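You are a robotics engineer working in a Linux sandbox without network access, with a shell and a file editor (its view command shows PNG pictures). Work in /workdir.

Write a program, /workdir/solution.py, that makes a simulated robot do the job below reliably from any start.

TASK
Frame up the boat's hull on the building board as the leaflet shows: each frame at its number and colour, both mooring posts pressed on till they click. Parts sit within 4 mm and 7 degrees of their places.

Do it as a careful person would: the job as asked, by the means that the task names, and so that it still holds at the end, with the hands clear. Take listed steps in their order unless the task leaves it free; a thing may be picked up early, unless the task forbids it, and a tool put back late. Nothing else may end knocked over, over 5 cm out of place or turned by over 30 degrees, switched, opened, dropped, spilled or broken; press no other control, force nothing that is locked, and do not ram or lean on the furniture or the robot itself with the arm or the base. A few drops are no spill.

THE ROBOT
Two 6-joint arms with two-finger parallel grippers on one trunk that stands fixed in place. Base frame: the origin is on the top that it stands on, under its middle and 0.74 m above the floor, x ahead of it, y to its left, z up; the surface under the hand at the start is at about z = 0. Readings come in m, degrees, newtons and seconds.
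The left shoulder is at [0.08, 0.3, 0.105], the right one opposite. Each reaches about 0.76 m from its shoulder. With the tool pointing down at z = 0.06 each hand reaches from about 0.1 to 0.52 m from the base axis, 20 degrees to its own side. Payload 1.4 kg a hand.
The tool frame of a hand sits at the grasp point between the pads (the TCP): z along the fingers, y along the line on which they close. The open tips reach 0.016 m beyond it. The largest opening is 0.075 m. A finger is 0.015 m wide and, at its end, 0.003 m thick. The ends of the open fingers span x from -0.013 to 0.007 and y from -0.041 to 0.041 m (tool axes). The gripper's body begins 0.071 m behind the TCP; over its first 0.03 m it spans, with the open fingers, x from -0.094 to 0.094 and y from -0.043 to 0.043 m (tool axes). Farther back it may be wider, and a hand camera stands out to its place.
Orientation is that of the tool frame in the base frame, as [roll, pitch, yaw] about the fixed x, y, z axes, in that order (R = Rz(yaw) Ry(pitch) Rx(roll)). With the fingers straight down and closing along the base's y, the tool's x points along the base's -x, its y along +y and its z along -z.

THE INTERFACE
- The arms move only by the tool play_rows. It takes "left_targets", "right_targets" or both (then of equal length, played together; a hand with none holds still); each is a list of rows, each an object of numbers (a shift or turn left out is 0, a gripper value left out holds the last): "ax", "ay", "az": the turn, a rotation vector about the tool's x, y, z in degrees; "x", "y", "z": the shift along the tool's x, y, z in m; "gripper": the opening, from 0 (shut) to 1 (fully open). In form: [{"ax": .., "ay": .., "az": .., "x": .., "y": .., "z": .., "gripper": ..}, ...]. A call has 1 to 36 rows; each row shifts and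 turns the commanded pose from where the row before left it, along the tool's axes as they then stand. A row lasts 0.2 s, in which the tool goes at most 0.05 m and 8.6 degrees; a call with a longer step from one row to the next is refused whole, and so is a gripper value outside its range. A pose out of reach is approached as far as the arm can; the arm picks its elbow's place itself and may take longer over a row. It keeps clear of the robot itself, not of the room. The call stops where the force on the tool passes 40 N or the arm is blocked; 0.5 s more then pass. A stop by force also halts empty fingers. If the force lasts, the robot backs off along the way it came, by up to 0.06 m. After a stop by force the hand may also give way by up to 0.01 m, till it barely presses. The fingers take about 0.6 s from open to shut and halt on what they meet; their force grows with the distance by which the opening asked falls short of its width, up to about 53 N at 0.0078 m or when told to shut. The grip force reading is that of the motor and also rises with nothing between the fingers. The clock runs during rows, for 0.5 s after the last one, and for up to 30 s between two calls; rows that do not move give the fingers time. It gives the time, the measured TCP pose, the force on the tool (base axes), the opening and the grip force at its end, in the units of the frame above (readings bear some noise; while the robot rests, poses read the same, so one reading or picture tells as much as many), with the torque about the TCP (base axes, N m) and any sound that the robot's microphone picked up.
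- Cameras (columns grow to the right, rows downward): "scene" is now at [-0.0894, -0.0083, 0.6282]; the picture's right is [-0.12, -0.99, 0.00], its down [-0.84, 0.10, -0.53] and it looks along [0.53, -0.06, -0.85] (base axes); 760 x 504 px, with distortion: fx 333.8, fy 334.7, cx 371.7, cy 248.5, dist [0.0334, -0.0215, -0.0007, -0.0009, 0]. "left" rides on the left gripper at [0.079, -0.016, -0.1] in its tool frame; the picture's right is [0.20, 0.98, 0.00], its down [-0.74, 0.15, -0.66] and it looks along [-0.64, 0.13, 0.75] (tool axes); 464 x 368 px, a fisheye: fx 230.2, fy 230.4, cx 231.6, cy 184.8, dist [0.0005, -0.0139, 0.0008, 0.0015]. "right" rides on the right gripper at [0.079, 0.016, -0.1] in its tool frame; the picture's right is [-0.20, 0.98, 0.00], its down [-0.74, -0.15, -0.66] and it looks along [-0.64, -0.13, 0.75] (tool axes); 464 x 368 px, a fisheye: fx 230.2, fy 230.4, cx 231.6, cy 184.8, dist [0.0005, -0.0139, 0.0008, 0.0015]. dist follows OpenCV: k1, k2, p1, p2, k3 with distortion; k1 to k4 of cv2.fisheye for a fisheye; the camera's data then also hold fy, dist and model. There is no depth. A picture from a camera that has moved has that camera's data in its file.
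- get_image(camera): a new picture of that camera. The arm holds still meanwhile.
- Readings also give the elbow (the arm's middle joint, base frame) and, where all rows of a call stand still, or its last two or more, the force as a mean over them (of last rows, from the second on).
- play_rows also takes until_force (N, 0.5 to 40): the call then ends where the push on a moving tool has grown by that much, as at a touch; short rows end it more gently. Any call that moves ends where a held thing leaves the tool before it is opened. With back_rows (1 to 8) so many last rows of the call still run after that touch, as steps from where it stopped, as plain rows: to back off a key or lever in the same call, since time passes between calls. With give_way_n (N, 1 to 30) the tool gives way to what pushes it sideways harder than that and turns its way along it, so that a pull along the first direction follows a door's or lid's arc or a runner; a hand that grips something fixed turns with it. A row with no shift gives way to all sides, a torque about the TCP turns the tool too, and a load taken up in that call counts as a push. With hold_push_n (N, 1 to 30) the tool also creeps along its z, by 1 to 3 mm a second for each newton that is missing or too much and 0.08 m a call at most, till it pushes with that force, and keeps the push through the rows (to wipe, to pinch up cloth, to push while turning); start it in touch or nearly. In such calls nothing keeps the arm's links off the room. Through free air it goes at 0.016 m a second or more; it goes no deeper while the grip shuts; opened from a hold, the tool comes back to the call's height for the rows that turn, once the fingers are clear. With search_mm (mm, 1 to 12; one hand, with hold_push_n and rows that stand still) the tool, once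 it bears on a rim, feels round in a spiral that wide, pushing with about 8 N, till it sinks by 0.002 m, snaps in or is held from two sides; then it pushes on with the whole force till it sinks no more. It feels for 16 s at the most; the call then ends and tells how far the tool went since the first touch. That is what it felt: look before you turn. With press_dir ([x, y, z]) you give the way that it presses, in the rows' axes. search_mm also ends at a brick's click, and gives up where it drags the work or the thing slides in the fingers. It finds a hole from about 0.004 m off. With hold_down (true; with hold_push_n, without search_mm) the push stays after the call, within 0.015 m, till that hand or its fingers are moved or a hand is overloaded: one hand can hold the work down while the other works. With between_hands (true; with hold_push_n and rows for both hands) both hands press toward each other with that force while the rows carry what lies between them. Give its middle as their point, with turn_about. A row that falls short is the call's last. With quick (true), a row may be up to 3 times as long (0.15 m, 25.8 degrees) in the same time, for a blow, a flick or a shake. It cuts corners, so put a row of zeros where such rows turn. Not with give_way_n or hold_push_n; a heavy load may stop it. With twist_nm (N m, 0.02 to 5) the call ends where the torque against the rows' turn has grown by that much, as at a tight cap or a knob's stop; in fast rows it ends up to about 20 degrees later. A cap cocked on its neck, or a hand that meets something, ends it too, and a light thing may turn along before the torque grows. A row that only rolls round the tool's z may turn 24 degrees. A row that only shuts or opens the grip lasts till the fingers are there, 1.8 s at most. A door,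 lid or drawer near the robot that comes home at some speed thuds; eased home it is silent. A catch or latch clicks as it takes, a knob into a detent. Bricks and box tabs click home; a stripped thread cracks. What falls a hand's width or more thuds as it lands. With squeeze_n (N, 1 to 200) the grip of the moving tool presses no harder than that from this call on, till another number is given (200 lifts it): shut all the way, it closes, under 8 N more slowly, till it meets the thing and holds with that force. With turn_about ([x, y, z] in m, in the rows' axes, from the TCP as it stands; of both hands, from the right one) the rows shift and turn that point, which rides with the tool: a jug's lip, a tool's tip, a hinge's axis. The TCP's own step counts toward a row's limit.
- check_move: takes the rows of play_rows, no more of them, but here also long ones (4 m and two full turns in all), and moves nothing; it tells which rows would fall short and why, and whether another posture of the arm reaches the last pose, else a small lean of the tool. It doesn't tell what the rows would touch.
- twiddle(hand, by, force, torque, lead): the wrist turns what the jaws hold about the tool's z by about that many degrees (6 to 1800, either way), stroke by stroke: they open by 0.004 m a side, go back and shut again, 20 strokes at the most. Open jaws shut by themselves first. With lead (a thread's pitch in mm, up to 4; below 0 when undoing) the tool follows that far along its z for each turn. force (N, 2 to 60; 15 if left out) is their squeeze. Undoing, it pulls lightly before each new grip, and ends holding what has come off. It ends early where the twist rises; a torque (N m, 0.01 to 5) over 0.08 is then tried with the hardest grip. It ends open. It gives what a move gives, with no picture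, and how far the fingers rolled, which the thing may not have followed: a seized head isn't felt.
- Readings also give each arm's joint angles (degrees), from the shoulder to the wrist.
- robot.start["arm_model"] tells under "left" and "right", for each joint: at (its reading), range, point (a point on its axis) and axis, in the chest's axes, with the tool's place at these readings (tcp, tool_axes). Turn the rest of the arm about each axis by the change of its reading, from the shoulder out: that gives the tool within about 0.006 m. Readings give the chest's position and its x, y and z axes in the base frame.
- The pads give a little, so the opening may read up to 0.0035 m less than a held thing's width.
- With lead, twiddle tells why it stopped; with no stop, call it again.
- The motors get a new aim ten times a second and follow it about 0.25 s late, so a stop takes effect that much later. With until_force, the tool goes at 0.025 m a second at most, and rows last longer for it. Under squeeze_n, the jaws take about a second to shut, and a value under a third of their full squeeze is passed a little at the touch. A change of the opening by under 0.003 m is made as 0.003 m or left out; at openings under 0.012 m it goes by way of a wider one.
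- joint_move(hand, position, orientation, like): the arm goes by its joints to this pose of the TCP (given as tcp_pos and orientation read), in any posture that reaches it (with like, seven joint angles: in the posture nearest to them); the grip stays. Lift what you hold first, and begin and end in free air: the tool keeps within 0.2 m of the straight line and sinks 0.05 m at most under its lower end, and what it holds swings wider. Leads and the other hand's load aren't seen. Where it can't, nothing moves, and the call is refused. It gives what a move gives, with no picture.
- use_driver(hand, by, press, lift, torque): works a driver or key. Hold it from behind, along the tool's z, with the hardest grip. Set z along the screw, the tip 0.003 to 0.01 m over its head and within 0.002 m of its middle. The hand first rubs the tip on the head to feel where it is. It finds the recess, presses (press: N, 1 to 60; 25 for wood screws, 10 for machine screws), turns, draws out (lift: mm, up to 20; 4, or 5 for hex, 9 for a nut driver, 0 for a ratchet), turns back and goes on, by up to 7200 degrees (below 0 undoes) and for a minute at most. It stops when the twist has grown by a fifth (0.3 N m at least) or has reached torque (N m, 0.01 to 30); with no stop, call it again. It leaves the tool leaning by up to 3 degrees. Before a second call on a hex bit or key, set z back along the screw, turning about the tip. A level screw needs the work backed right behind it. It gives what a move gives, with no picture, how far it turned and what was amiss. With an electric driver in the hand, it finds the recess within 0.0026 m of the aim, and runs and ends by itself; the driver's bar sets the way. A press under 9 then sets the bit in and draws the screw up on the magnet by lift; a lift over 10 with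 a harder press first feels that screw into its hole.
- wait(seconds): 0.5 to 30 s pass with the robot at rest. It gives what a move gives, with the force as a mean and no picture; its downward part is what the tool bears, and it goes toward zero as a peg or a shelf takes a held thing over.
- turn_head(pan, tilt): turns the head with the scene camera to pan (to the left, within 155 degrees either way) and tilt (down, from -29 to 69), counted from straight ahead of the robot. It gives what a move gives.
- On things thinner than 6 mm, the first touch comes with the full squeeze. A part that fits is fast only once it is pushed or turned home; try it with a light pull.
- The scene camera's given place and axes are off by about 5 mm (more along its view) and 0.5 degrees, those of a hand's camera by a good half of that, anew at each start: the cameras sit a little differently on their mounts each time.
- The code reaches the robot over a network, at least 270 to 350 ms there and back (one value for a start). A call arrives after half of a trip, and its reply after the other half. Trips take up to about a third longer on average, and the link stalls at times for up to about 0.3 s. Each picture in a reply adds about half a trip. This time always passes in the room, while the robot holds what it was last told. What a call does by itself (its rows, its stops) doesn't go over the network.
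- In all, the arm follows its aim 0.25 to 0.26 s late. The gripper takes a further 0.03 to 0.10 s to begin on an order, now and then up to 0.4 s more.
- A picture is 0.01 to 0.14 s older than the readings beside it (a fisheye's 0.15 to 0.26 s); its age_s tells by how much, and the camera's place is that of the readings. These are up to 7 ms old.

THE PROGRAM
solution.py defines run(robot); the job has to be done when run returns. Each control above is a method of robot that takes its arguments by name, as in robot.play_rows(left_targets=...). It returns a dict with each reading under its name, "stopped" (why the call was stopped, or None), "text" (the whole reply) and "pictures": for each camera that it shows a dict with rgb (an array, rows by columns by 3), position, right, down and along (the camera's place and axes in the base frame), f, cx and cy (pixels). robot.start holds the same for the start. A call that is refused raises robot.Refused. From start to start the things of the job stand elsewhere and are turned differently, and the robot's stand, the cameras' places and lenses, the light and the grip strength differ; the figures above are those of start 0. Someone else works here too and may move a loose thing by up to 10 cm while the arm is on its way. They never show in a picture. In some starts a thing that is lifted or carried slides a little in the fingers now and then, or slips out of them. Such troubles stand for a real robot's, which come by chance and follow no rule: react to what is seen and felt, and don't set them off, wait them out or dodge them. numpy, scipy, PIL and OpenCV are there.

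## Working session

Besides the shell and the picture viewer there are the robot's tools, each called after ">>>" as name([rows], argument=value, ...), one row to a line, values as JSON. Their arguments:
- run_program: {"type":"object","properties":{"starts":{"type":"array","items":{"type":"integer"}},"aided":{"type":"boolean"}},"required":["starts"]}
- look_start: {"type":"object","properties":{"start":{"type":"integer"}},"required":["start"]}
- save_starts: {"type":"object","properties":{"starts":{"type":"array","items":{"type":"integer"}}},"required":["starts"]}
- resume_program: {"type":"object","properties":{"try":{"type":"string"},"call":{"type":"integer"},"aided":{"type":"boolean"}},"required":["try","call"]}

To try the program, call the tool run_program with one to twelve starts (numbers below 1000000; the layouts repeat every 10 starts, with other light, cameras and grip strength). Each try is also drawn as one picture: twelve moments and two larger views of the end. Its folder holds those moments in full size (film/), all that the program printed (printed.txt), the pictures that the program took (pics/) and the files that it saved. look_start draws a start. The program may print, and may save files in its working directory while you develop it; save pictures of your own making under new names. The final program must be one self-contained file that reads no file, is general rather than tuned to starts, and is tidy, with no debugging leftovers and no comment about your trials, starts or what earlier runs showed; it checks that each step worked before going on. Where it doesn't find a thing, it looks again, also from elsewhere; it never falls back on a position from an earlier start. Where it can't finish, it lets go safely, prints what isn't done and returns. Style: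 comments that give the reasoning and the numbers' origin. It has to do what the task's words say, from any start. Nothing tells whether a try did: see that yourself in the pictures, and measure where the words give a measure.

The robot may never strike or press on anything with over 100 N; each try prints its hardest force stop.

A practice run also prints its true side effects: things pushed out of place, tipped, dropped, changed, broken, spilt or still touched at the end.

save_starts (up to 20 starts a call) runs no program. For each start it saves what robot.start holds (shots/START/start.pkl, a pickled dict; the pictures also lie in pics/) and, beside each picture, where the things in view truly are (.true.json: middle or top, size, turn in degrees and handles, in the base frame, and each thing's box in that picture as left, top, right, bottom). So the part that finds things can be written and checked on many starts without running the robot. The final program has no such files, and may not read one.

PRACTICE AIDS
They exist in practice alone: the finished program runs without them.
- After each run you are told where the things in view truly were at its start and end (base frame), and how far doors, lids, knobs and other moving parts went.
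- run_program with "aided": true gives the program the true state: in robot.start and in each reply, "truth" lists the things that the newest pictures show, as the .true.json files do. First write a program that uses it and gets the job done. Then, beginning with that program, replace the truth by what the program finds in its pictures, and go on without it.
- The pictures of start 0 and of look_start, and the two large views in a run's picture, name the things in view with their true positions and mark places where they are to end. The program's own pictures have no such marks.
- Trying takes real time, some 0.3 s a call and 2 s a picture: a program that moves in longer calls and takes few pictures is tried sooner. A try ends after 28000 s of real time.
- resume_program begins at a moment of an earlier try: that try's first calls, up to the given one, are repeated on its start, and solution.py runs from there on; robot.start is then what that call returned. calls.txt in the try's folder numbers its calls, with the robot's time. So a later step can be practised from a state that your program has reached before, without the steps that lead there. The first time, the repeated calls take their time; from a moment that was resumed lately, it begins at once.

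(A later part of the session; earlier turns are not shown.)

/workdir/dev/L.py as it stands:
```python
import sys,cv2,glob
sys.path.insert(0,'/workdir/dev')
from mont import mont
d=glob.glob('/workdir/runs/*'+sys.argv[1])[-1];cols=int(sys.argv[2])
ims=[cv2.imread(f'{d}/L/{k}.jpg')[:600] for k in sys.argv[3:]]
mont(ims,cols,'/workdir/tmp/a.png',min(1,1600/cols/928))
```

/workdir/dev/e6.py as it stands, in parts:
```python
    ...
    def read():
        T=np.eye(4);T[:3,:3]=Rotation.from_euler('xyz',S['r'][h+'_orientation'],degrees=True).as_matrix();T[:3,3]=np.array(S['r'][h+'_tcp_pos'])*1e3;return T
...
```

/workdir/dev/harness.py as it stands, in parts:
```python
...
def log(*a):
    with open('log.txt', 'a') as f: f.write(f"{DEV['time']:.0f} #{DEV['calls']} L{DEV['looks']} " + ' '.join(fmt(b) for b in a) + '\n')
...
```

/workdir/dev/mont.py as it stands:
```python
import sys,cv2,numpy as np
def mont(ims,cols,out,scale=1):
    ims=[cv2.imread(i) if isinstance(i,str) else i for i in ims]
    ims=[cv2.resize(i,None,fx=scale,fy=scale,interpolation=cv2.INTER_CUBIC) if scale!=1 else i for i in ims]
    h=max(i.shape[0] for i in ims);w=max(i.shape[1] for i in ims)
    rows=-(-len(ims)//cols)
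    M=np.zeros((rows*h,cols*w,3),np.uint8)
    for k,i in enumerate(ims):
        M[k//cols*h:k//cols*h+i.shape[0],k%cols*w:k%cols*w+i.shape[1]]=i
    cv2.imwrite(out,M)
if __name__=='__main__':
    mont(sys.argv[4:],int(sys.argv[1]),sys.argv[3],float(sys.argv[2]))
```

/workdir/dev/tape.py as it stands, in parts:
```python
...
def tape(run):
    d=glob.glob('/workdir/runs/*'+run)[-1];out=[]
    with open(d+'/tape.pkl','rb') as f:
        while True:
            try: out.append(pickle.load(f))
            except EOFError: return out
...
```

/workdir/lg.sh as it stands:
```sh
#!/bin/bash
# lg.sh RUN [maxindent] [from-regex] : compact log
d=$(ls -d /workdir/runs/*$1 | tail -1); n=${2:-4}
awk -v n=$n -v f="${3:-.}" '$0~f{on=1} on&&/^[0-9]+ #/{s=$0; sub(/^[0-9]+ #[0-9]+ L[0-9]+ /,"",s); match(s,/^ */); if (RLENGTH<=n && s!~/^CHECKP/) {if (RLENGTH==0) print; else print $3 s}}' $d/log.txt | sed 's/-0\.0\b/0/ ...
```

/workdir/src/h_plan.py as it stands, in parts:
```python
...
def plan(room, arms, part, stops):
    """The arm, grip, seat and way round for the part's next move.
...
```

>>> run_program(starts=[14,12,16,21], aided=true)

```text
start 14: the program ran to its end; ended at 964 s after 546 calls; force stops 0; side effects: none; picture: runs/020_start14/film.png
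truly, at the start (base frame, m): plywood keel middle [0.274, 0.208, 0.049], turned -90.0 degrees; hull frame middle [0.182, -0.176, 0.04], turned -96.0 degrees; hull frame middle [0.228, -0.181, 0.04], turned -96.0 degrees; hull frame middle [0.274, -0.186, 0.04], turned -96.0 degrees; hull frame middle [0.32, -0.191, 0.04], turned -96.0 degrees; hull frame middle [0.278, -0.333, 0.04], turned -87.0 degrees; hull frame middle [0.324, -0.331, 0.04], turned -87.0 degrees; hull frame middle [0.369, -0.329, 0.04], turned -87.0 degrees; hull frame middle [0.415, -0.326, 0.04], turned -87.0 degrees; motor bed middle [0.3, -0.508, 0.016], turned -77.0 degrees; servo bed middle [0.356, -0.45, 0.016], turned -111.0 degrees; ballast saddle middle [0.515, -0.454, 0.012], turned -84.0 degrees; deck stringer middle [0.195, 0.211, 0.023], turned -90.0 degrees; deck stringer middle [0.235, 0.205, 0.023], turned -90.0 degrees; pointed foredeck middle [0.614, -0.318, 0.008], turned -91.0 degrees; rounded afterdeck middle [0.493, 0.331, 0.008], turned -125.0 degrees
truly, at the end (base frame, m): plywood keel middle [0.489, -0.008, 0.059], turned -90.0 degrees; hull frame middle [0.489, -0.02, 0.054], turned -1.0 degrees; hull frame middle [0.489, 0.14, 0.054], turned -1.0 degrees; hull frame middle [0.489, -0.1, 0.054], turned -180.0 degrees; hull frame middle [0.489, 0.02, 0.054], turned 0.0 degrees; hull frame middle [0.489, 0.1, 0.054], turned -1.0 degrees; hull frame middle [0.489, -0.14, 0.054], turned 0.0 degrees; hull frame middle [0.489, 0.06, 0.054], turned -4.0 degrees; hull frame middle [0.489, -0.06, 0.054], turned 3.0 degrees; motor bed middle [0.489, -0.001, 0.062], turned 90.0 degrees; servo bed middle [0.489, 0.04, 0.062], turned -90.0 degrees; ballast saddle middle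 [0.515, -0.454, 0.012], turned -84.0 degrees; deck stringer middle [0.196, 0.211, 0.023], turned -90.0 degrees; deck stringer middle [0.236, 0.205, 0.023], turned -90.0 degrees; pointed foredeck middle [0.614, -0.318, 0.008], turned -91.0 degrees; rounded afterdeck middle [0.493, 0.331, 0.008], turned -125.0 degrees
CRASH Mishap('the motor bed is not where it was seen')

start 12: the program ran to its end; ended at 635 s after 316 calls; force stops 0; side effects: none; picture: runs/020_start12/film.png
truly, at the start (base frame, m): plywood keel middle [0.356, 0.266, 0.049], turned -100.0 degrees; hull frame middle [0.239, -0.227, 0.04], turned -76.0 degrees; hull frame middle [0.284, -0.217, 0.04], turned -76.0 degrees; hull frame middle [0.328, -0.206, 0.04], turned -76.0 degrees; hull frame middle [0.373, -0.195, 0.04], turned -76.0 degrees; hull frame middle [0.258, -0.358, 0.04], turned -84.0 degrees; hull frame middle [0.304, -0.353, 0.04], turned -84.0 degrees; hull frame middle [0.35, -0.348, 0.04], turned -84.0 degrees; hull frame middle [0.396, -0.343, 0.04], turned -84.0 degrees; motor bed middle [0.27, -0.457, 0.016], turned -94.0 degrees; servo bed middle [0.375, -0.444, 0.016], turned -54.0 degrees; ballast saddle middle [0.449, -0.504, 0.012], turned -119.0 degrees; deck stringer middle [0.279, 0.283, 0.023], turned -100.0 degrees; deck stringer middle [0.318, 0.27, 0.023], turned -100.0 degrees; pointed foredeck middle [0.582, -0.337, 0.008], turned -85.0 degrees; rounded afterdeck middle [0.518, 0.318, 0.008], turned -54.0 degrees
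truly, at the end (base frame, m): plywood keel middle [0.489, -0.009, 0.059], turned -90.0 degrees; hull frame middle [0.489, -0.02, 0.054], turned 0.0 degrees; hull frame middle [0.489, 0.14, 0.054], turned 0.0 degrees; hull frame middle [0.489, -0.101, 0.054], turned -180.0 degrees; hull frame middle [0.489, 0.019, 0.054], turned -180.0 degrees; hull frame middle [0.489, 0.1, 0.054], turned 0.0 degrees; hull frame middle [0.489, -0.141, 0.054], turned 0.0 degrees; hull frame middle [0.489, 0.059, 0.054], turned 0.0 degrees; hull frame middle [0.489, -0.061, 0.054], turned 0.0 degrees; motor bed middle [0.27, -0.457, 0.016], turned -94.0 degrees; servo bed middle [0.302, -0.01, 0.016], turned 1.0 degrees; ballast saddle middle [0.449, -0.504, 0.012], turned -119.0 degrees; deck stringer middle [0.281, 0.283, 0.023], turned -100.0 degrees; deck stringer middle [0.319, 0.27, 0.023], turned -100.0 degrees; pointed foredeck middle [0.582, -0.337, 0.008], turned -85.0 degrees; rounded afterdeck middle [0.518, 0.318, 0.008], turned -54.0 degrees
CRASH Mishap('the left arm was stopped on its way (stopped in row 1 (left hand): the held thing left the tool; the commanded pose is now the measured one)')

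start 16: the program ran to its end; ended at 203 s after 93 calls; force stops 0; side effects: none; picture: runs/020_start16/film.png
truly, at the start (base frame, m): plywood keel middle [0.187, 0.049, 0.049], turned -106.0 degrees; hull frame middle [0.169, -0.256, 0.04], turned -84.0 degrees; hull frame middle [0.215, -0.251, 0.04], turned -84.0 degrees; hull frame middle [0.261, -0.246, 0.04], turned -84.0 degrees; hull frame middle [0.307, -0.242, 0.04], turned -84.0 degrees; hull frame middle [0.193, -0.386, 0.04], turned -97.0 degrees; hull frame middle [0.239, -0.391, 0.04], turned -97.0 degrees; hull frame middle [0.285, -0.397, 0.04], turned -97.0 degrees; hull frame middle [0.33, -0.402, 0.04], turned -97.0 degrees; motor bed middle [0.28, -0.564, 0.016], turned -111.0 degrees; servo bed middle [0.303, -0.506, 0.016], turned -77.0 degrees; ballast saddle middle [0.431, -0.466, 0.012], turned -107.0 degrees; deck stringer middle [0.112, 0.074, 0.023], turned -106.0 degrees; deck stringer middle [0.149, 0.058, 0.023], turned -106.0 degrees; pointed foredeck middle [0.452, -0.361, 0.008], turned -82.0 degrees; rounded afterdeck middle [0.365, 0.261, 0.008], turned -93.0 degrees
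truly, at the end (base frame, m): plywood keel middle [0.439, -0.058, 0.059], turned -90.0 degrees; hull frame middle [0.17, -0.256, 0.04], turned -84.0 degrees; hull frame middle [0.439, 0.09, 0.054], turned 0.0 degrees; hull frame middle [0.262, -0.246, 0.04], turned -84.0 degrees; hull frame middle [0.307, -0.242, 0.04], turned -84.0 degrees; hull frame middle [0.196, -0.386, 0.04], turned -97.0 degrees; hull frame middle [0.272, -0.396, 0.037], turned -97.0 degrees; hull frame middle [0.289, -0.397, 0.04], turned -97.0 degrees; hull frame middle [0.333, -0.403, 0.04], turned -97.0 degrees; motor bed middle [0.28, -0.564, 0.016], turned -111.0 degrees; servo bed middle [0.303, -0.506, 0.016], turned -77.0 degrees; ballast saddle middle [0.431, -0.466, 0.012], turned -107.0 degrees; deck stringer middle [0.113, 0.074, 0.023], turned -106.0 degrees; deck stringer middle [0.15, 0.057, 0.023], turned -106.0 degrees; pointed foredeck middle [0.452, -0.361, 0.008], turned -82.0 degrees; rounded afterdeck middle [0.365, 0.261, 0.008], turned -93.0 degrees
CRASH Mishap('the frame 8 did not come free')

start 21: the program ran to its end; ended at 785 s after 408 calls; force stops 0; side effects: none; picture: runs/020_start21/film.png
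truly, at the start (base frame, m): plywood keel middle [0.351, 0.214, 0.049], turned -77.0 degrees; hull frame middle [0.219, -0.191, 0.04], turned -84.0 degrees; hull frame middle [0.265, -0.186, 0.04], turned -84.0 degrees; hull frame middle [0.311, -0.181, 0.04], turned -84.0 degrees; hull frame middle [0.356, -0.177, 0.04], turned -84.0 degrees; hull frame middle [0.298, -0.351, 0.04], turned -75.0 degrees; hull frame middle [0.343, -0.339, 0.04], turned -75.0 degrees; hull frame middle [0.387, -0.327, 0.04], turned -75.0 degrees; hull frame middle [0.432, -0.315, 0.04], turned -75.0 degrees; motor bed middle [0.233, -0.48, 0.016], turned -94.0 degrees; servo bed middle [0.397, -0.485, 0.016], turned -124.0 degrees; ballast saddle middle [0.47, -0.463, 0.012], turned -94.0 degrees; deck stringer middle [0.273, 0.199, 0.023], turned -77.0 degrees; deck stringer middle [0.313, 0.203, 0.023], turned -77.0 degrees; pointed foredeck middle [0.547, -0.333, 0.008], turned -106.0 degrees; rounded afterdeck middle [0.606, 0.319, 0.008], turned -115.0 degrees
truly, at the end (base frame, m): plywood keel middle [0.489, -0.009, 0.059], turned -90.0 degrees; hull frame middle [0.489, -0.021, 0.054], turned -179.0 degrees; hull frame middle [0.489, 0.139, 0.054], turned 0.0 degrees; hull frame middle [0.489, -0.101, 0.054], turned -180.0 degrees; hull frame middle [0.489, 0.02, 0.054], turned -180.0 degrees; hull frame middle [0.489, 0.1, 0.054], turned 0.0 degrees; hull frame middle [0.489, -0.141, 0.054], turned 0.0 degrees; hull frame middle [0.489, 0.059, 0.054], turned 0.0 degrees; hull frame middle [0.489, -0.061, 0.054], turned 1.0 degrees; motor bed middle [0.489, 0.001, 0.062], turned 90.0 degrees; servo bed middle [0.397, -0.485, 0.016], turned -124.0 degrees; ballast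 saddle middle [0.489, -0.041, 0.058], turned 90.0 degrees; deck stringer middle [0.275, 0.2, 0.023], turned -77.0 degrees; deck stringer middle [0.316, 0.203, 0.023], turned -77.0 degrees; pointed foredeck middle [0.547, -0.333, 0.008], turned -106.0 degrees; rounded afterdeck middle [0.606, 0.319, 0.008], turned -115.0 degrees
CRASH ValueError('max() iterable argument is empty')
```

```bash
cd /workdir; for r in 020_start16 020_start12; do echo == $r; tail -22 runs/$r/log.txt | grep -v "^ \|Traceback" | cut -c1-190; done; echo; for r in 020_start14 020_start12 020_start21; do echo == $r; grep -c peck runs/$r/log.txt;  grep -c hover runs/$r/log.txt; grep "STUCK\|TEXT" runs/$r/log.txt | cut -c1-100 | head -30; done
```

```text
== 020_start16
179 #83 L36       sight frame 1 0.63 (0.98,106) (0.95,642) [0.00 0.00 0.00 0.00 0.00 0.00] [-0.11 0.52 0.08 0.48 0.20 -0.26]
179 #83 L36 RESULT frame 1 [0.11 -0.52 0.08 -0.48 -0.20 -0.26]
179 #84 L36 CHECKPOINT call 84 cpu 19.17
179 #84 L36 PLAN frame 8 right home 25.00 [0.0 0.9 46.4] 2.33
193 #88 L37       sight frame 8 0.48 (0.90,88) (0.95,655) [3.9 4.2 -0.0 0.0 -0.0 0.6] [-0.17 -0.20 -0.00 -0.03 0.24 -0.17]
197 #89 L37        lag [-0.59 0.75 0.14 0.83 0.83 0.99] [-1.5 -1.0 1.7]
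197 #90 L38       sight frame 8 0.49 (0.94,97) (0.94,740) [0.18 -0.32 0.00 0.00 0.00 -0.03] [-0.19 0.03 -0.00 -0.01 0.26 -0.07]
197 #90 L38   over [0.4 0.5 1.0]
201 #92 L38 closed 3.00 off [0.4 0.2 -1.2 -0.0 -0.0 0.1]
203 #93 L38   TEXT ['stopped in row 7 (right hand): the held thing left the tool; the commanded pose is now the measured one']
203 #93 L38 MISHAP the frame 8 did not come free
<run_path>.Mishap: the frame 8 did not come free

== 020_start12
625 #310 L109       sight servo bed 0.41 (0.96,94) (0.96,94) [-0.04 -0.03 0.00 -0.00 -0.00 -0.01] [-0.04 -0.03 0.00 -0.00 -0.00 -0.01]
625 #310 L109   over [2.8 -0.1 1.0]
628 #311 L109        lag [-0.3 0.7 -0.1 1.1 0.7 0.9] [0.1 -0.4 1.4]
628 #312 L110       sight servo bed 0.40 (0.96,96) (0.96,96) [0.06 0.17 -0.00 -0.00 -0.00 0.01] [0.06 0.17 -0.00 -0.00 -0.00 0.01]
628 #312 L110   over [0.21 0.87 0.81]
633 #314 L110 closed 35.30 off [0.90 -0.21 -0.93 0.04 0.39 0.04]
635 #316 L110   TEXT ['stopped in row 1 (left hand): the held thing left the tool; the commanded pose is now the measured one']
635 #316 L110 MISHAP the left arm was stopped on its way (stopped in row 1 (left hand): the held thing left the tool; the commanded pose is now the measured one)
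<run_path>.Mishap: the left arm was stopped on its way (stopped in row 1 (left hand): the held thing left the tool; the commanded pose is now the measured one)


== 020_start14
72
23
98 #44 L23   STUCK [0.1 -0.1 8.2 0.6 -0.5 -0.0]
113 #54 L28   STUCK [-0.3 2.4 12.0 1.0 3.6 -0.8]
116 #56 L29   STUCK [-0.3 2.5 12.2 1.0 3.7 -0.7]
131 #66 L34   STUCK [-0.3 2.7 12.0 0.7 3.5 -0.9]
146 #76 L39   STUCK [0.0 2.9 11.9 0.4 3.4 -0.9]
161 #86 L44   STUCK [0.5 3.0 11.4 -0.0 2.6 -1.3]
322 #176 L75   STUCK [0.7 0.2 13.4 -0.2 -0.1 -0.4]
328 #180 L77   STUCK [0.5 0.5 13.5 0.1 -0.1 -0.5]
336 #186 L80   STUCK [0.6 2.2 13.4 -0.2 -0.3 -0.6]
342 #190 L82   STUCK [0.6 -1.3 13.4 -0.1 -0.2 -0.7]
351 #196 L85   STUCK [0.7 4.1 13.4 -0.2 -0.3 -0.6]
366 #206 L90   STUCK [0.6 -4.7 13.2 -0.2 -0.2 -0.9]
380 #214 L93   STUCK [0.8 -0.1 13.4 0.1 -0.0 -0.4]
385 #218 L95   STUCK [0.5 0.1 13.5 0.5 0.0 -0.5]
391 #222 L97   STUCK [0.6 1.8 13.3 -0.0 0.1 -0.6]
396 #226 L99   STUCK [0.5 -1.5 13.5 0.3 0.0 -0.7]
405 #232 L102   STUCK [0.6 3.8 13.4 -0.2 0.0 -0.6]
475 #273 L118   STUCK [-0.0 -2.1 12.5 -0.6 0.2 -0.1]
480 #277 L120   STUCK [0.0 -0.1 13.6 0.2 0.1 -0.3]
486 #281 L122   STUCK [0.0 2.3 13.9 1.1 0.2 -0.3]
591 #339 L142   STUCK [-0.0 -0.3 14.2 0.5 -0.0 -0.1]
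597 #343 L144   STUCK [0.2 0.2 14.3 0.9 -0.0 -0.1]
602 #347 L146   STUCK [-0.1 2.8 14.6 1.3 -0.1 -0.0]
941 #531 L213   STUCK [0.5 -3.3 9.7 -2.2 -0.3 -0.5]
== 020_start12
13
11
399 #194 L70   STUCK [0.3 -0.5 18.1 2.2 0.1 -0.0]
402 #196 L71   STUCK [0.3 2.2 12.4 1.8 -0.1 -0.2]
524 #258 L92   STUCK [0.1 -2.0 14.3 0.1 -0.0 -0.2]
635 #316 L110   TEXT ['stopped in row 1 (left hand): the held thing left the tool; the commanded pos
== 020_start21
28
19
213 #96 L38   STUCK [-1.2 -0.8 19.6 1.5 0.9 -0.1]
490 #244 L89   STUCK [1.4 0.1 20.1 1.6 0.6 -0.9]
596 #304 L111   STUCK [0.1 -1.6 13.4 0.2 0.4 -0.3]
762 #394 L146   STUCK [-2.1 -3.0 10.7 0.6 1.7 -0.2]
```

View /workdir/runs/020_start16/film.png

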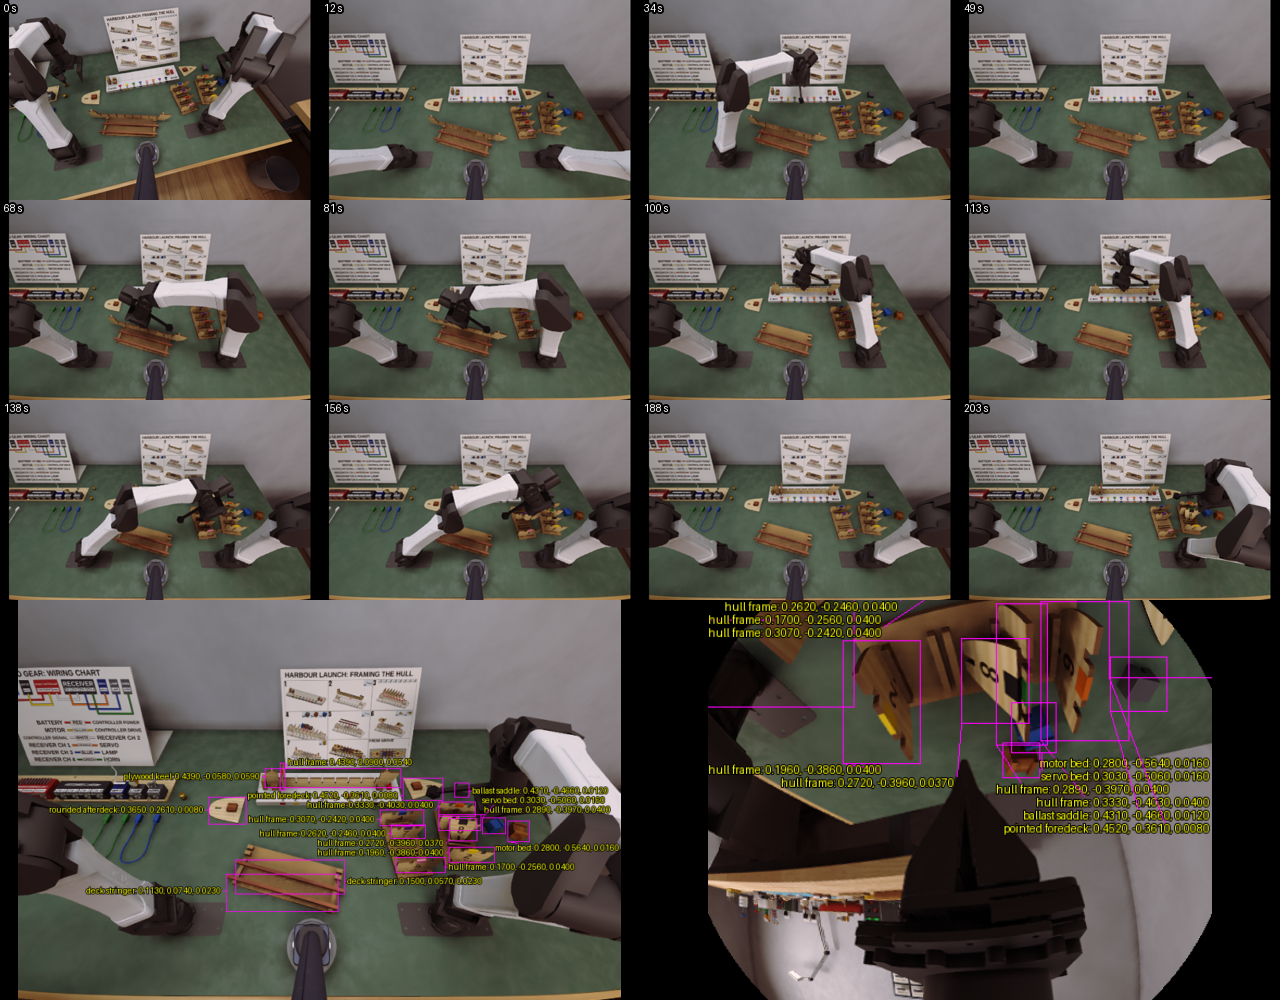

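```bash
cd /workdir/dev && python3 - <<'EOF'
from tape import *
for run,h in(('020_start16','right'),('020_start12','left')):
    T=tape(run)
    for n,kw,r in T[-4:]:
        if n!='play_rows': continue
        print(run,len(kw[h+'_targets']),r['time'],r[h+'_tcp_pos'],r[h+'_width'],r[h+'_gripper_force'],r[h+'_force'],r['stopped'])
    print([ (t['name'],t['centre'],t.get('yaw'),t.get('size')) for t in T[-1][2].get('truth',[]) if 'servo' in t['name']])
EOF
cd ..; ./lg.sh 020_start14 2 "PLAN servo" | head -70;  tail -8 runs/020_start21/log.txt | head -3
```

```text
020_start16 5 199.3 [0.239, -0.3888, 0.0637] 0.0135 0.0 [0.2, 0.0, 0.8] None
020_start16 2 200.8 [0.2393, -0.3895, 0.0635] 0.003 59.9 [-1.4, 1.0, 4.0] None
020_start16 7 203.3 [0.2436, -0.3898, 0.1284] 0.0 41.7 [-0.9, -1.1, -1.9] stopped in row 7 (right hand): the held thing left the tool; the commanded pose is now the measured one
[('servo bed', [0.303, -0.506, 0.016], -77.0, [0.033, 0.036, 0.031])]
020_start12 4 631.1 [0.2962, -0.0025, 0.028] 0.0462 0.0 [-0.6, 0.3, 1.2] None
020_start12 2 632.6 [0.2963, -0.0035, 0.0279] 0.0353 49.7 [-0.6, -0.4, 4.7] None
020_start12 3 634.1 [0.2977, -0.0064, 0.0447] 0.0357 0.0 [-0.1, 0.8, -2.2] None
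020_start12 19 635.2 [0.298, -0.0068, 0.0535] 0.0 36.1 [0.5, -0.8, -1.2] stopped in row 1 (left hand): the held thing left the tool; the commanded pose is now the measured one
[('servo bed', [0.302, -0.01, 0.016], 1.0, [0.033, 0.036, 0.031])]
783 #446 L179 PLAN servo bed right stop 0.00 [1.4 0 20.0] 20.41
L182 over [-4.4 0.2 1.8]
L183 over [-1.5 -1.0 0.8]
L184 over [-1.1 -1.0 0.1]
802 #456 L184 closed 35.30 off [0.4 1.0 0.8 -0.1 0.1 0.3]
816 #463 L185 RESULT servo bed [-1.0 -0.5 0 0 0 -1.0]
816 #464 L185 PLAN servo bed left home 35.00 [4.1 0 22.9] 9.68
L188 over [-1.1 1.9 3.2]
L189 over [1.5 0.1 0.4]
L190 over [1.8 0 -0.1]
846 #476 L190 closed 35.30 off [-0.1 -1.1 -0.1 -0.1 0 0.2]
L192 hover [-1.8 -0.8 5.7 0.9 0 0.1]
L193 peck [-1.2 0.9 -0.3 1.0 0.2 0.1]
L194 peck [-1.4 0.1 -1.4 0.7 0.2 0.1]
L195 peck [-0.96 0.51 -0.17 0.97 0.02 0.05]
L196 peck [0.1 0.7 2.3 1.1 -0.2 -0.1]
L196 gate 36 [-0.6 -1.0 30.0 0.7 -0.1 0]
L196 gate 10 [1.0 -1.0 4.0 0.8 -0.4 -0.1]
L197 down [1.2 -0.2 -2.0 -0.3 -0.1 -0.2]
878 #497 L198 RESULT servo bed [0.1 -0.4 -1.5 -0.9 0 0.2]
878 #498 L198 PLAN motor bed right home 35.00 [-1.9 0 22.9] 6.45
L201 over [-0.9 1.3 3.3]
L202 over [-0.2 0.4 -1.3]
902 #508 L202 closed 35.50 off [-0.90 0.07 -0.66 0.35 0.08 0.14]
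L204 hover [-1.6 5.8 7.8 1.9 0.3 -0.1]
L205 hover [2.6 -6.4 -4.0 -1.1 -0.1 0.4]
L206 hover [1.2 3.2 1.3 0.7 -0.3 -0.3]
L207 hover [1.4 -4.0 -3.8 -1.7 -0.4 0.5]
L208 peck [-0.7 1.5 3.4 0 0 0.2]
L209 peck [1.8 -2.8 -2.0 -0.4 0 0.1]
L210 peck [1.2 -1.5 -2.5 -0.1 -0.6 0]
L211 peck [0.8 -1.3 -2.6 -0.8 -0.7 -0.1]
L211 gate 36 [-1.4 -1.1 35.3 -0.5 -0.1 -0.3]
L212 gate 10 [-0.3 -2.4 10.6 -0.9 -0.1 -0.4]
L213 STUCK [0.5 -3.3 9.7 -2.2 -0.3 -0.5]
L214 peck [0.6 -0.5 -4.6 -2.8 -0.5 -0.8]
L215 peck [0.7 -1.5 -1.4 -2.5 -0.5 -0.6]
L216 peck [0.5 -1.3 -1.7 -2.9 -0.7 -0.7]
L217 peck [0.3 -0.5 0.2 -2.8 -0.2 -0.8]
L217 gate 10 [-1.1 -1.1 5.0 -2.9 -0.1 -0.8]
L218 down [-0.3 -0.7 -2.2 -1.9 -0.5 -0.5]
963 #546 L219 MISHAP the motor bed is not where it was seen
963 #546 L219 CRASH Traceback (most recent call last):
782 #408 L151 CRASH Traceback (most recent call last):
  File "solution.py", line 1514, in run
    try: job.build()
```

View /workdir/runs/020_start12/film.png

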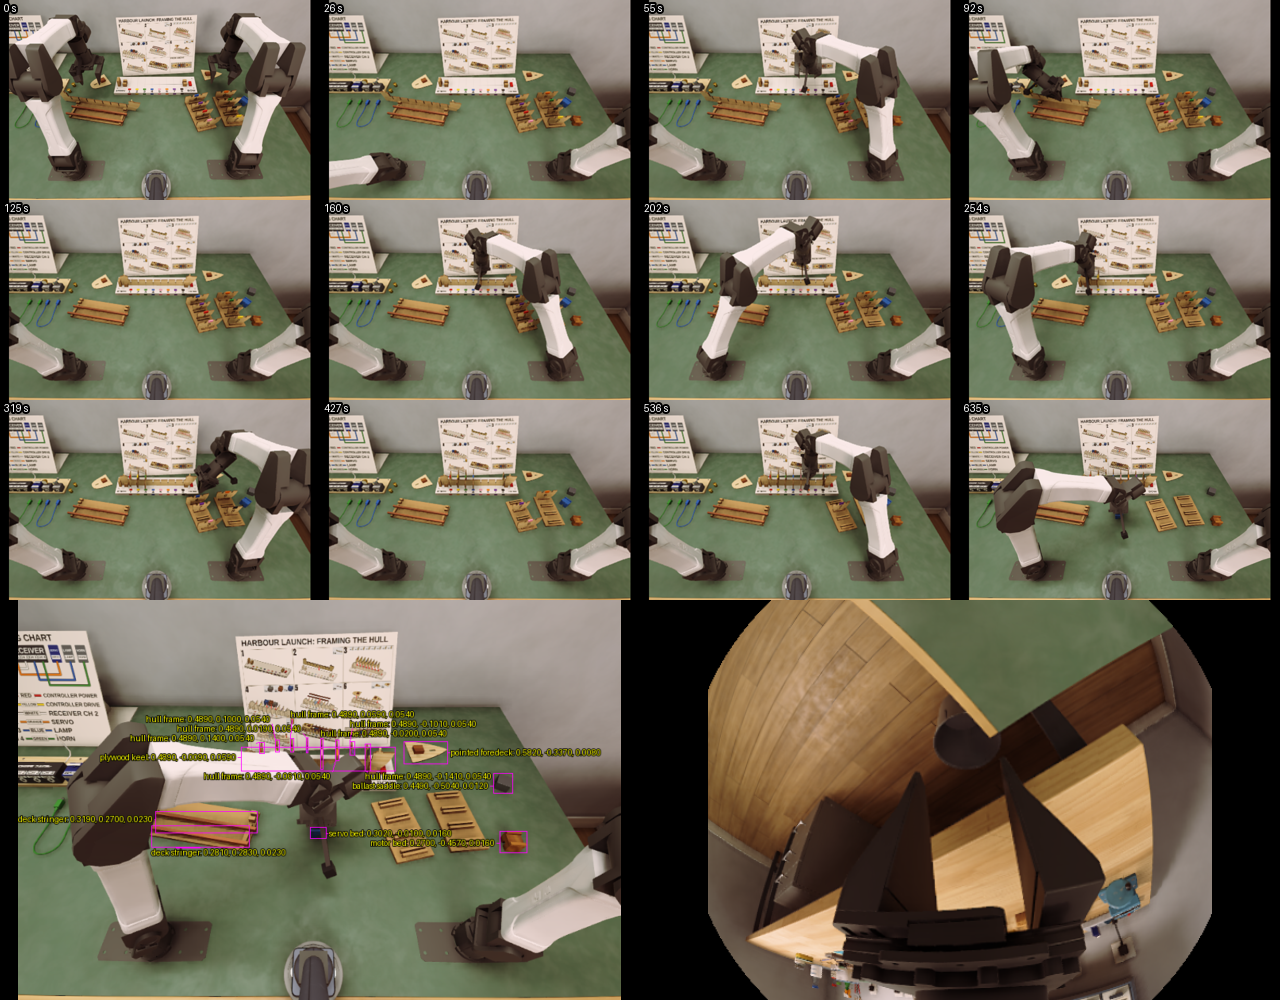

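```bash
cd /workdir && W=130 ./lg.sh 020_start14 2 "PLAN keel" | sed -n 5,22p; echo ...; W=150 ./lg.sh 020_start14 6 "^2[789][0-9] .*PLAN" | sed -n 1,20p;  W=150 ./lg.sh 020_start14 2 "^40[0-9] " | sed -n 1,10p; grep "L219" runs/020_start14/log.txt | head -2 | cut -c1-150; python3 dev/L.py 020_start14 3 74 77 104 213 218 219
```

```text
78 #32 L18 closed 5.30 off [-0.7 0 -1.9 0.1 0 0.1]
L20 hover [3.5 -0.2 -3.4 -1.0 -0.3 -0.1]
L21 hover [1.5 1.0 -2.4 0.2 -0.1 -0.1]
L22 peck [0.1 0.2 2.1 0.1 -0.5 -0.2]
L22 gate 22 [11.9 -0.7 18.4 0.1 -0.5 -0.3]
L22 gate 9 [-0.9 -1.1 8.2 0.1 -0.6 -0.2]
L23 STUCK [0.1 -0.1 8.2 0.6 -0.5 0]
L24 peck [1.5 1.0 4.3 0.5 2.8 -0.3]
L25 peck [1.6 2.0 1.1 0.9 3.7 -0.7]
L26 peck [1.6 2.2 1.1 0.9 3.7 -0.7]
L27 peck [1.7 2.4 1.0 0.8 3.5 -0.8]
L27 gate 9 [-1.0 1.4 10.9 1.0 3.7 -0.8]
L28 STUCK [-0.3 2.4 12.0 1.0 3.6 -0.8]
L28 gate 9 [-0.4 2.5 12.6 1.1 3.8 -0.9]
L29 STUCK [-0.3 2.5 12.2 1.0 3.7 -0.7]
L30 peck [4.3 2.5 1.7 0.7 3.4 -0.8]
L31 peck [4.4 2.5 1.6 0.8 3.4 -0.8]
L32 peck [4.4 2.6 1.1 0.6 3.5 -0.9]
...
287 #158 L68 PLAN frame 1 left home 35.00 [0 -6.4 46.9] 6.95
L69 sight frame 1 0.48 (1.00,94) (0.94,658) [1.2 2.7 0 0 0 -0.1] [0.06 -0.25 0.00 -0.13 0.01 0.03]
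L70 sight frame 1 0.46 (0.97,105) (0.94,717) [-0.17 -0.26 -0.00 0.00 -0.00 0.08] [0.08 0.16 -0.00 -0.05 -0.06 -0.01]
L70 over [2.1 -0.8 0.6]
L71 sight frame 1 0.46 (0.98,101) (0.94,721) [-0.01 -0.09 -0.00 0.00 0.00 -0.03] [0.01 -0.16 0.00 -0.10 0.04 0.03]
L71 over [-0.44 -0.21 0.82]
304 #166 L71 closed 2.90 off [2.1 -0.7 -1.9 0.1 0.3 0.1]
L72 watch (0.79,80) (1.00,200) tool [-1.0 -1.3 -1.7 0.1 -0.2 -0.1] palm [0.6 0.2 -0.4 0.3 1.4 -0.2]
L73 watch (0.92,79) (0.99,171) tool [0.33 -0.24 0.19 -0.06 0.06 0.09] palm [0.7 0.2 -0.5 0.3 1.5 -0.4]
L73 hover [-1.1 -2.4 -1.1 -0.4 0.1 0.1]
L74 watch (0.83,78) (0.98,172) tool [0.02 -0.72 -0.07 0.05 0.00 0.06] palm [0.7 0.2 -0.6 0.5 1.6 -0.3]
L74 peck [0.63 0.83 0.78 -0.26 -0.10 -0.11]
L74 gate 34 [0.7 -0.3 29.3 -0.4 -0.2 -0.2]
L74 gate 14 [0.9 0.3 13.4 -0.2 -0.3 -0.3]
L75 watch (0.83,63) (0.99,217) tool [-0.55 0.42 -0.41 -0.04 -0.04 -0.03] palm [0.7 0.2 -0.5 0.4 1.6 -0.2]
L75 STUCK [0.7 0.2 13.4 -0.2 -0.1 -0.4]
L76 watch (0.80,65) (0.99,209) tool [0.53 0.22 0.62 -0.01 0.12 -0.01] palm [0.6 0.2 -0.4 0.6 1.6 -0.1]
L76 peck [0.6 0.3 -1.2 -0.7 -0.2 -0.7]
L76 gate 14 [0.9 0.8 13.2 -0.5 -0.2 -0.7]
L77 watch (0.86,63) (0.98,212) tool [-0.59 0.36 -0.54 -0.02 -0.09 -0.02] palm [0.6 0.2 -0.5 0.5 1.6 -0.2]
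L100 peck [0.6 -1.1 1.0 -0.5 0 -0.7]
L101 peck [0.8 0.4 1.3 -0.5 -0.1 -0.7]
L101 gate 14 [0.4 3.7 12.4 -0.5 -0.1 -0.7]
L102 STUCK [0.6 3.8 13.4 -0.2 0 -0.6]
L103 peck [0.4 2.0 -0.3 0.3 0.1 -0.9]
L104 peck [0.6 -1.4 -1.8 -0.7 0 -0.8]
L105 peck [0.56 -0.12 -0.00 -0.40 -0.15 -0.91]
L105 gate 14 [0.7 -2.9 10.7 -0.3 -0.2 -0.8]
L106 down [0.9 -3.3 -0.7 -0.3 -0.4 -0.8]
424 #245 L107 RESULT frame 1 [0.56 -0.72 -0.58 -0.24 -0.41 -0.51]
963 #546 L219       sight motor bed 0.28 (0.44,36) (0.67,816) [0.00 0.00 0.00 0.00 0.00 0.00] [-0.0 0.3 -1.6 0.9 0.0 -0.1]
963 #546 L219 MISHAP the motor bed is not where it was seen
```

View /workdir/tmp/a.png

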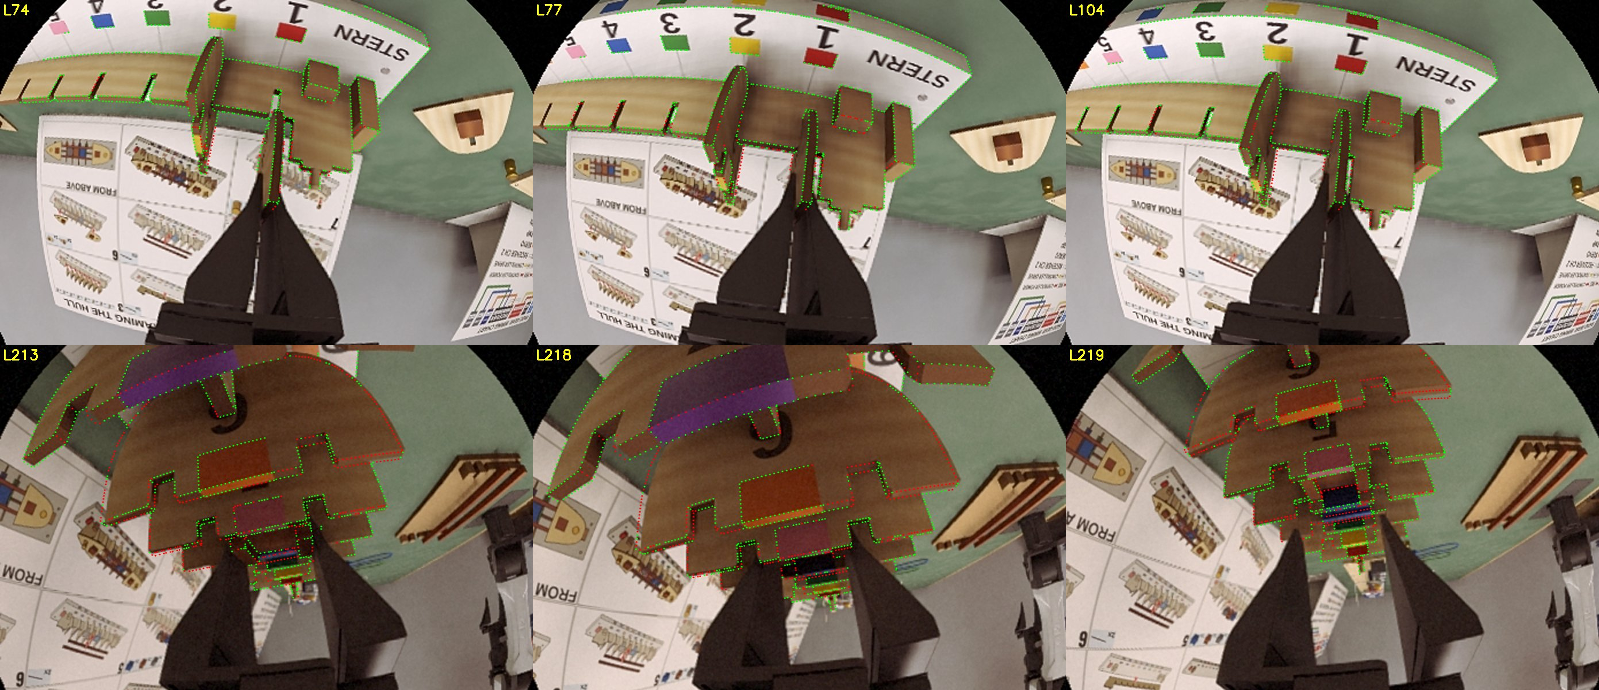

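```bash
cd /workdir && cat > dev/b1.py <<'EOF'
import re,sys,glob
for run in sys.argv[1:]:
    L=open(glob.glob('/workdir/runs/*'+run)[-1]+'/log.txt').read().split('\n');print('==',run)
    for l in L:
        if 'PLAN' in l: plan=' '.join(l.split()[4:]).split('[');n=0;pk=0;t0=int(l.split()[0]);first=None
        if 'closed' in l: off=l.split('off')[1]
        if 'watch' in l: palm=l.split('palm')[1];sup=l.split('watch')[1].split()[0];first=first or palm
        if 'STUCK' in l: n+=1
        if 'peck' in l or 'hover' in l: pk+=1
        if ' down ' in l: print(plan[0],'t',int(l.split()[0])-t0,'st',n,'pk',pk,sup,'palm',palm,'down',l.split('down')[1])
EOF
python3 dev/b1.py 020_start14 020_start12 020_start21 | sed 's/-0\.0\b/0/g; s/\b0\.0\b/0/g; s/  */ /g; s/\.00 / /'
```

```text
== 020_start14
keel right home 35 t 130 st 6 pk 25 (0.98,143) palm [4.8 -0.8 1.4 0.4 -9.9 0.3] down [3.7 0.6 -1.7 0 -2.7 -0.5]
frame 2 right stop 25 t 36 st 0 pk 1 (1.00,65) palm [-0.32 -0.30 -0.87 0.14 0.39 0.06] down [0 -1.6 0.3 -0.1 0.1 0.3]
frame 2 left home 45 t 47 st 0 pk 2 (0.90,79) palm [1.0 0.2 -0.5 0.5 1.9 -0.3] down [0.2 -2.2 -1.3 -0.9 -0.2 -0.6]
frame 1 left home 35 t 132 st 11 pk 22 (0.90,63) palm [0.7 0.1 -0.6 0.7 2.3 -0.2] down [0.9 -3.3 -0.7 -0.3 -0.4 -0.8]
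frame 8 right home 30 t 73 st 3 pk 9 (0.91,56) palm [0.4 -0.2 -0.5 -0.1 2.2 0] down [-0.6 -3.5 -0.7 -0.6 0.6 -0.1]
frame 3 right home 45 t 36 st 0 pk 2 (0.94,93) palm [-0.58 -0.34 -0.34 0.15 0.25 0.08] down [0.17 -0.58 -0.26 -0.14 0.10 -0.13]
frame 5 left home 40 t 70 st 3 pk 7 (0.91,82) palm [-0.55 0.33 -0.38 0.19 0.13 -0.26] down [-0.3 -1.7 0.3 1.3 -0.1 0]
frame 6 right home 30 t 44 st 0 pk 2 (0.98,88) palm [-0.86 -0.31 -0.95 0.10 0.30 -0.06] down [0.05 -0.05 0.11 0.63 0.13 -0.10]
frame 4 left home 40 t 50 st 0 pk 3 (0.88,97) palm [0.56 0.23 -0.48 0.60 0.63 -0.03] down [0.38 -0.27 -0.15 -0.26 -0.33 -0.27]
frame 7 right home 25 t 56 st 0 pk 5 (0.96,55) palm [0.3 -0.3 -1.1 -0.1 1.6 -0.1] down [-0.3 -1.8 0.2 0.5 0.2 0.1]
servo bed left home 35 t 57 st 0 pk 5 (0.79,19) palm [-0.15 -0.03 -0.07 0.01 -0.10 0.03] down [1.2 -0.2 -2.0 -0.3 -0.1 -0.2]
motor bed right home 35 t 80 st 1 pk 12 (0.56,9) palm [-0.46 -0.05 -0.40 0.03 -0.32 0.03] down [-0.3 -0.7 -2.2 -1.9 -0.5 -0.5]
== 020_start12
keel left home 35 t 47 st 0 pk 2 (0.95,186) palm [-0.98 0.44 -0.17 0.08 0.10 0.15] down [-1.2 -0.1 0.4 -0.2 0 -0.1]
frame 2 right stop 30 t 47 st 0 pk 2 (0.96,98) palm [0.92 -0.08 -0.51 -0.14 0.20 0.11] down [-0.14 -0.75 0.17 0.23 0.11 -0.25]
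frame 2 left home 40 t 47 st 0 pk 1 (0.97,97) palm [1.7 0.4 -0.5 0 1.4 -0.2] down [0.5 -1.3 -0.4 0.5 -0.1 -0.6]
frame 1 left home 35 t 35 st 0 pk 1 (0.98,65) palm [1.0 0.2 -0.5 0.4 1.8 0] down [0.9 -2.4 -0.8 -1.2 -0.4 -0.4]
frame 3 right home 40 t 45 st 0 pk 2 (0.93,86) palm [0.15 -0.06 -0.05 -0.18 0.45 0.15] down [0.1 -1.0 -0.2 -0.1 -0.4 -0.3]
frame 4 right home 35 t 36 st 0 pk 2 (0.92,105) palm [0.70 -0.16 -0.52 -0.32 0.08 0.16] down [-0.22 -0.11 -0.14 0.71 -0.17 -0.57]
frame 8 right home 30 t 60 st 2 pk 7 (0.81,53) palm [2.8 0 2.0 0.9 -1.6 0] down [0.5 3.6 4.5 4.1 0.1 -0.5]
frame 5 left home 40 t 48 st 0 pk 2 (0.94,84) palm [1.1 0.4 -0.4 -0.1 0.5 -0.2] down [-0.1 -1.3 0 0.1 -0.2 -0.3]
frame 6 right home 25 t 59 st 1 pk 4 (1.00,69) palm [0.43 -0.15 -0.36 -0.41 -0.25 0.12] down [0.10 0.18 0.27 0.62 0.00 -0.27]
frame 7 right home 20 t 35 st 0 pk 1 (0.98,58) palm [1.4 -0.1 -0.3 -0.6 1.5 0.2] down [-0.2 -1.6 -0.8 -0.7 0.1 0.1]
== 020_start21
keel left home 40 t 46 st 0 pk 3 (0.96,188) palm [0.01 0.53 0.20 0.12 0.59 0.09] down [3.4 0.2 5.1 -0.5 -1.3 -0.2]
frame 2 right stop 35 t 47 st 0 pk 2 (0.91,74) palm [0.32 -0.23 -0.28 -0.23 0.54 0.04] down [0.05 0.07 -0.12 0.53 0.19 -0.01]
frame 2 left home 40 t 59 st 1 pk 4 (0.89,91) palm [0.8 0.5 -0.6 0.2 1.1 -0.2] down [0.87 0.66 -0.64 0.96 0.56 0.20]
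frame 3 right stop 25 t 59 st 0 pk 5 (0.92,98) palm [0.02 -0.25 -0.51 -0.38 -0.03 -0.03] down [-0.4 0 1.5 0.4 0.4 -0.2]
frame 3 right home 45 t 38 st 0 pk 2 (0.89,93) palm [0.90 -0.30 -0.33 -0.37 0.25 0.11] down [-0.2 -0.6 1.4 0.4 0.5 0]
frame 1 left home 45 t 49 st 0 pk 2 (0.90,69) palm [2.0 0.4 -0.1 0.2 2.0 0] down [0.6 -1.9 -1.3 -1.5 -0.1 -0.6]
frame 8 right home 20 t 48 st 0 pk 2 (0.83,52) palm [0.92 -0.26 -0.04 -0.35 0.66 0.00] down [-0.32 -0.48 -0.18 0.02 0.14 -0.14]
frame 4 right home 35 t 56 st 1 pk 5 (0.90,94) palm [0.42 -0.32 -0.43 -0.35 0.52 0.19] down [-0.4 -0.4 -0.2 0.7 1.2 -0.7]
frame 5 right home 30 t 49 st 0 pk 4 (0.95,100) palm [1.3 -0.4 -0.6 -0.4 0.6 0.2] down [0.12 -0.22 -0.35 0.63 0.87 -0.36]
frame 6 right home 25 t 43 st 1 pk 3 (0.96,72) palm [0.32 -0.26 -0.69 -0.66 0.44 -0.18] down [-0.28 0.62 -0.66 0.46 0.58 -0.11]
frame 7 right home 25 t 38 st 0 pk 3 (0.97,60) palm [1.5 -0.1 0.1 -0.6 1.4 0.2] down [-0.4 -1.9 -0.3 0.3 0.4 -0.1]
motor bed right home 40 t 53 st 0 pk 5 (0.00,3) palm [0.08 -0.01 0.10 -0.02 0.08 0.01] down [-4.1 -0.4 1.3 -2.4 0.8 0.2]
ballast saddle right home 30 t 65 st 1 pk 7 (0.00,0) palm [-0.00 0.00 -0.00 0.00 -0.00 0.00] down [-1.3 0.1 -3.0 0 0.4 -0.3]
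```

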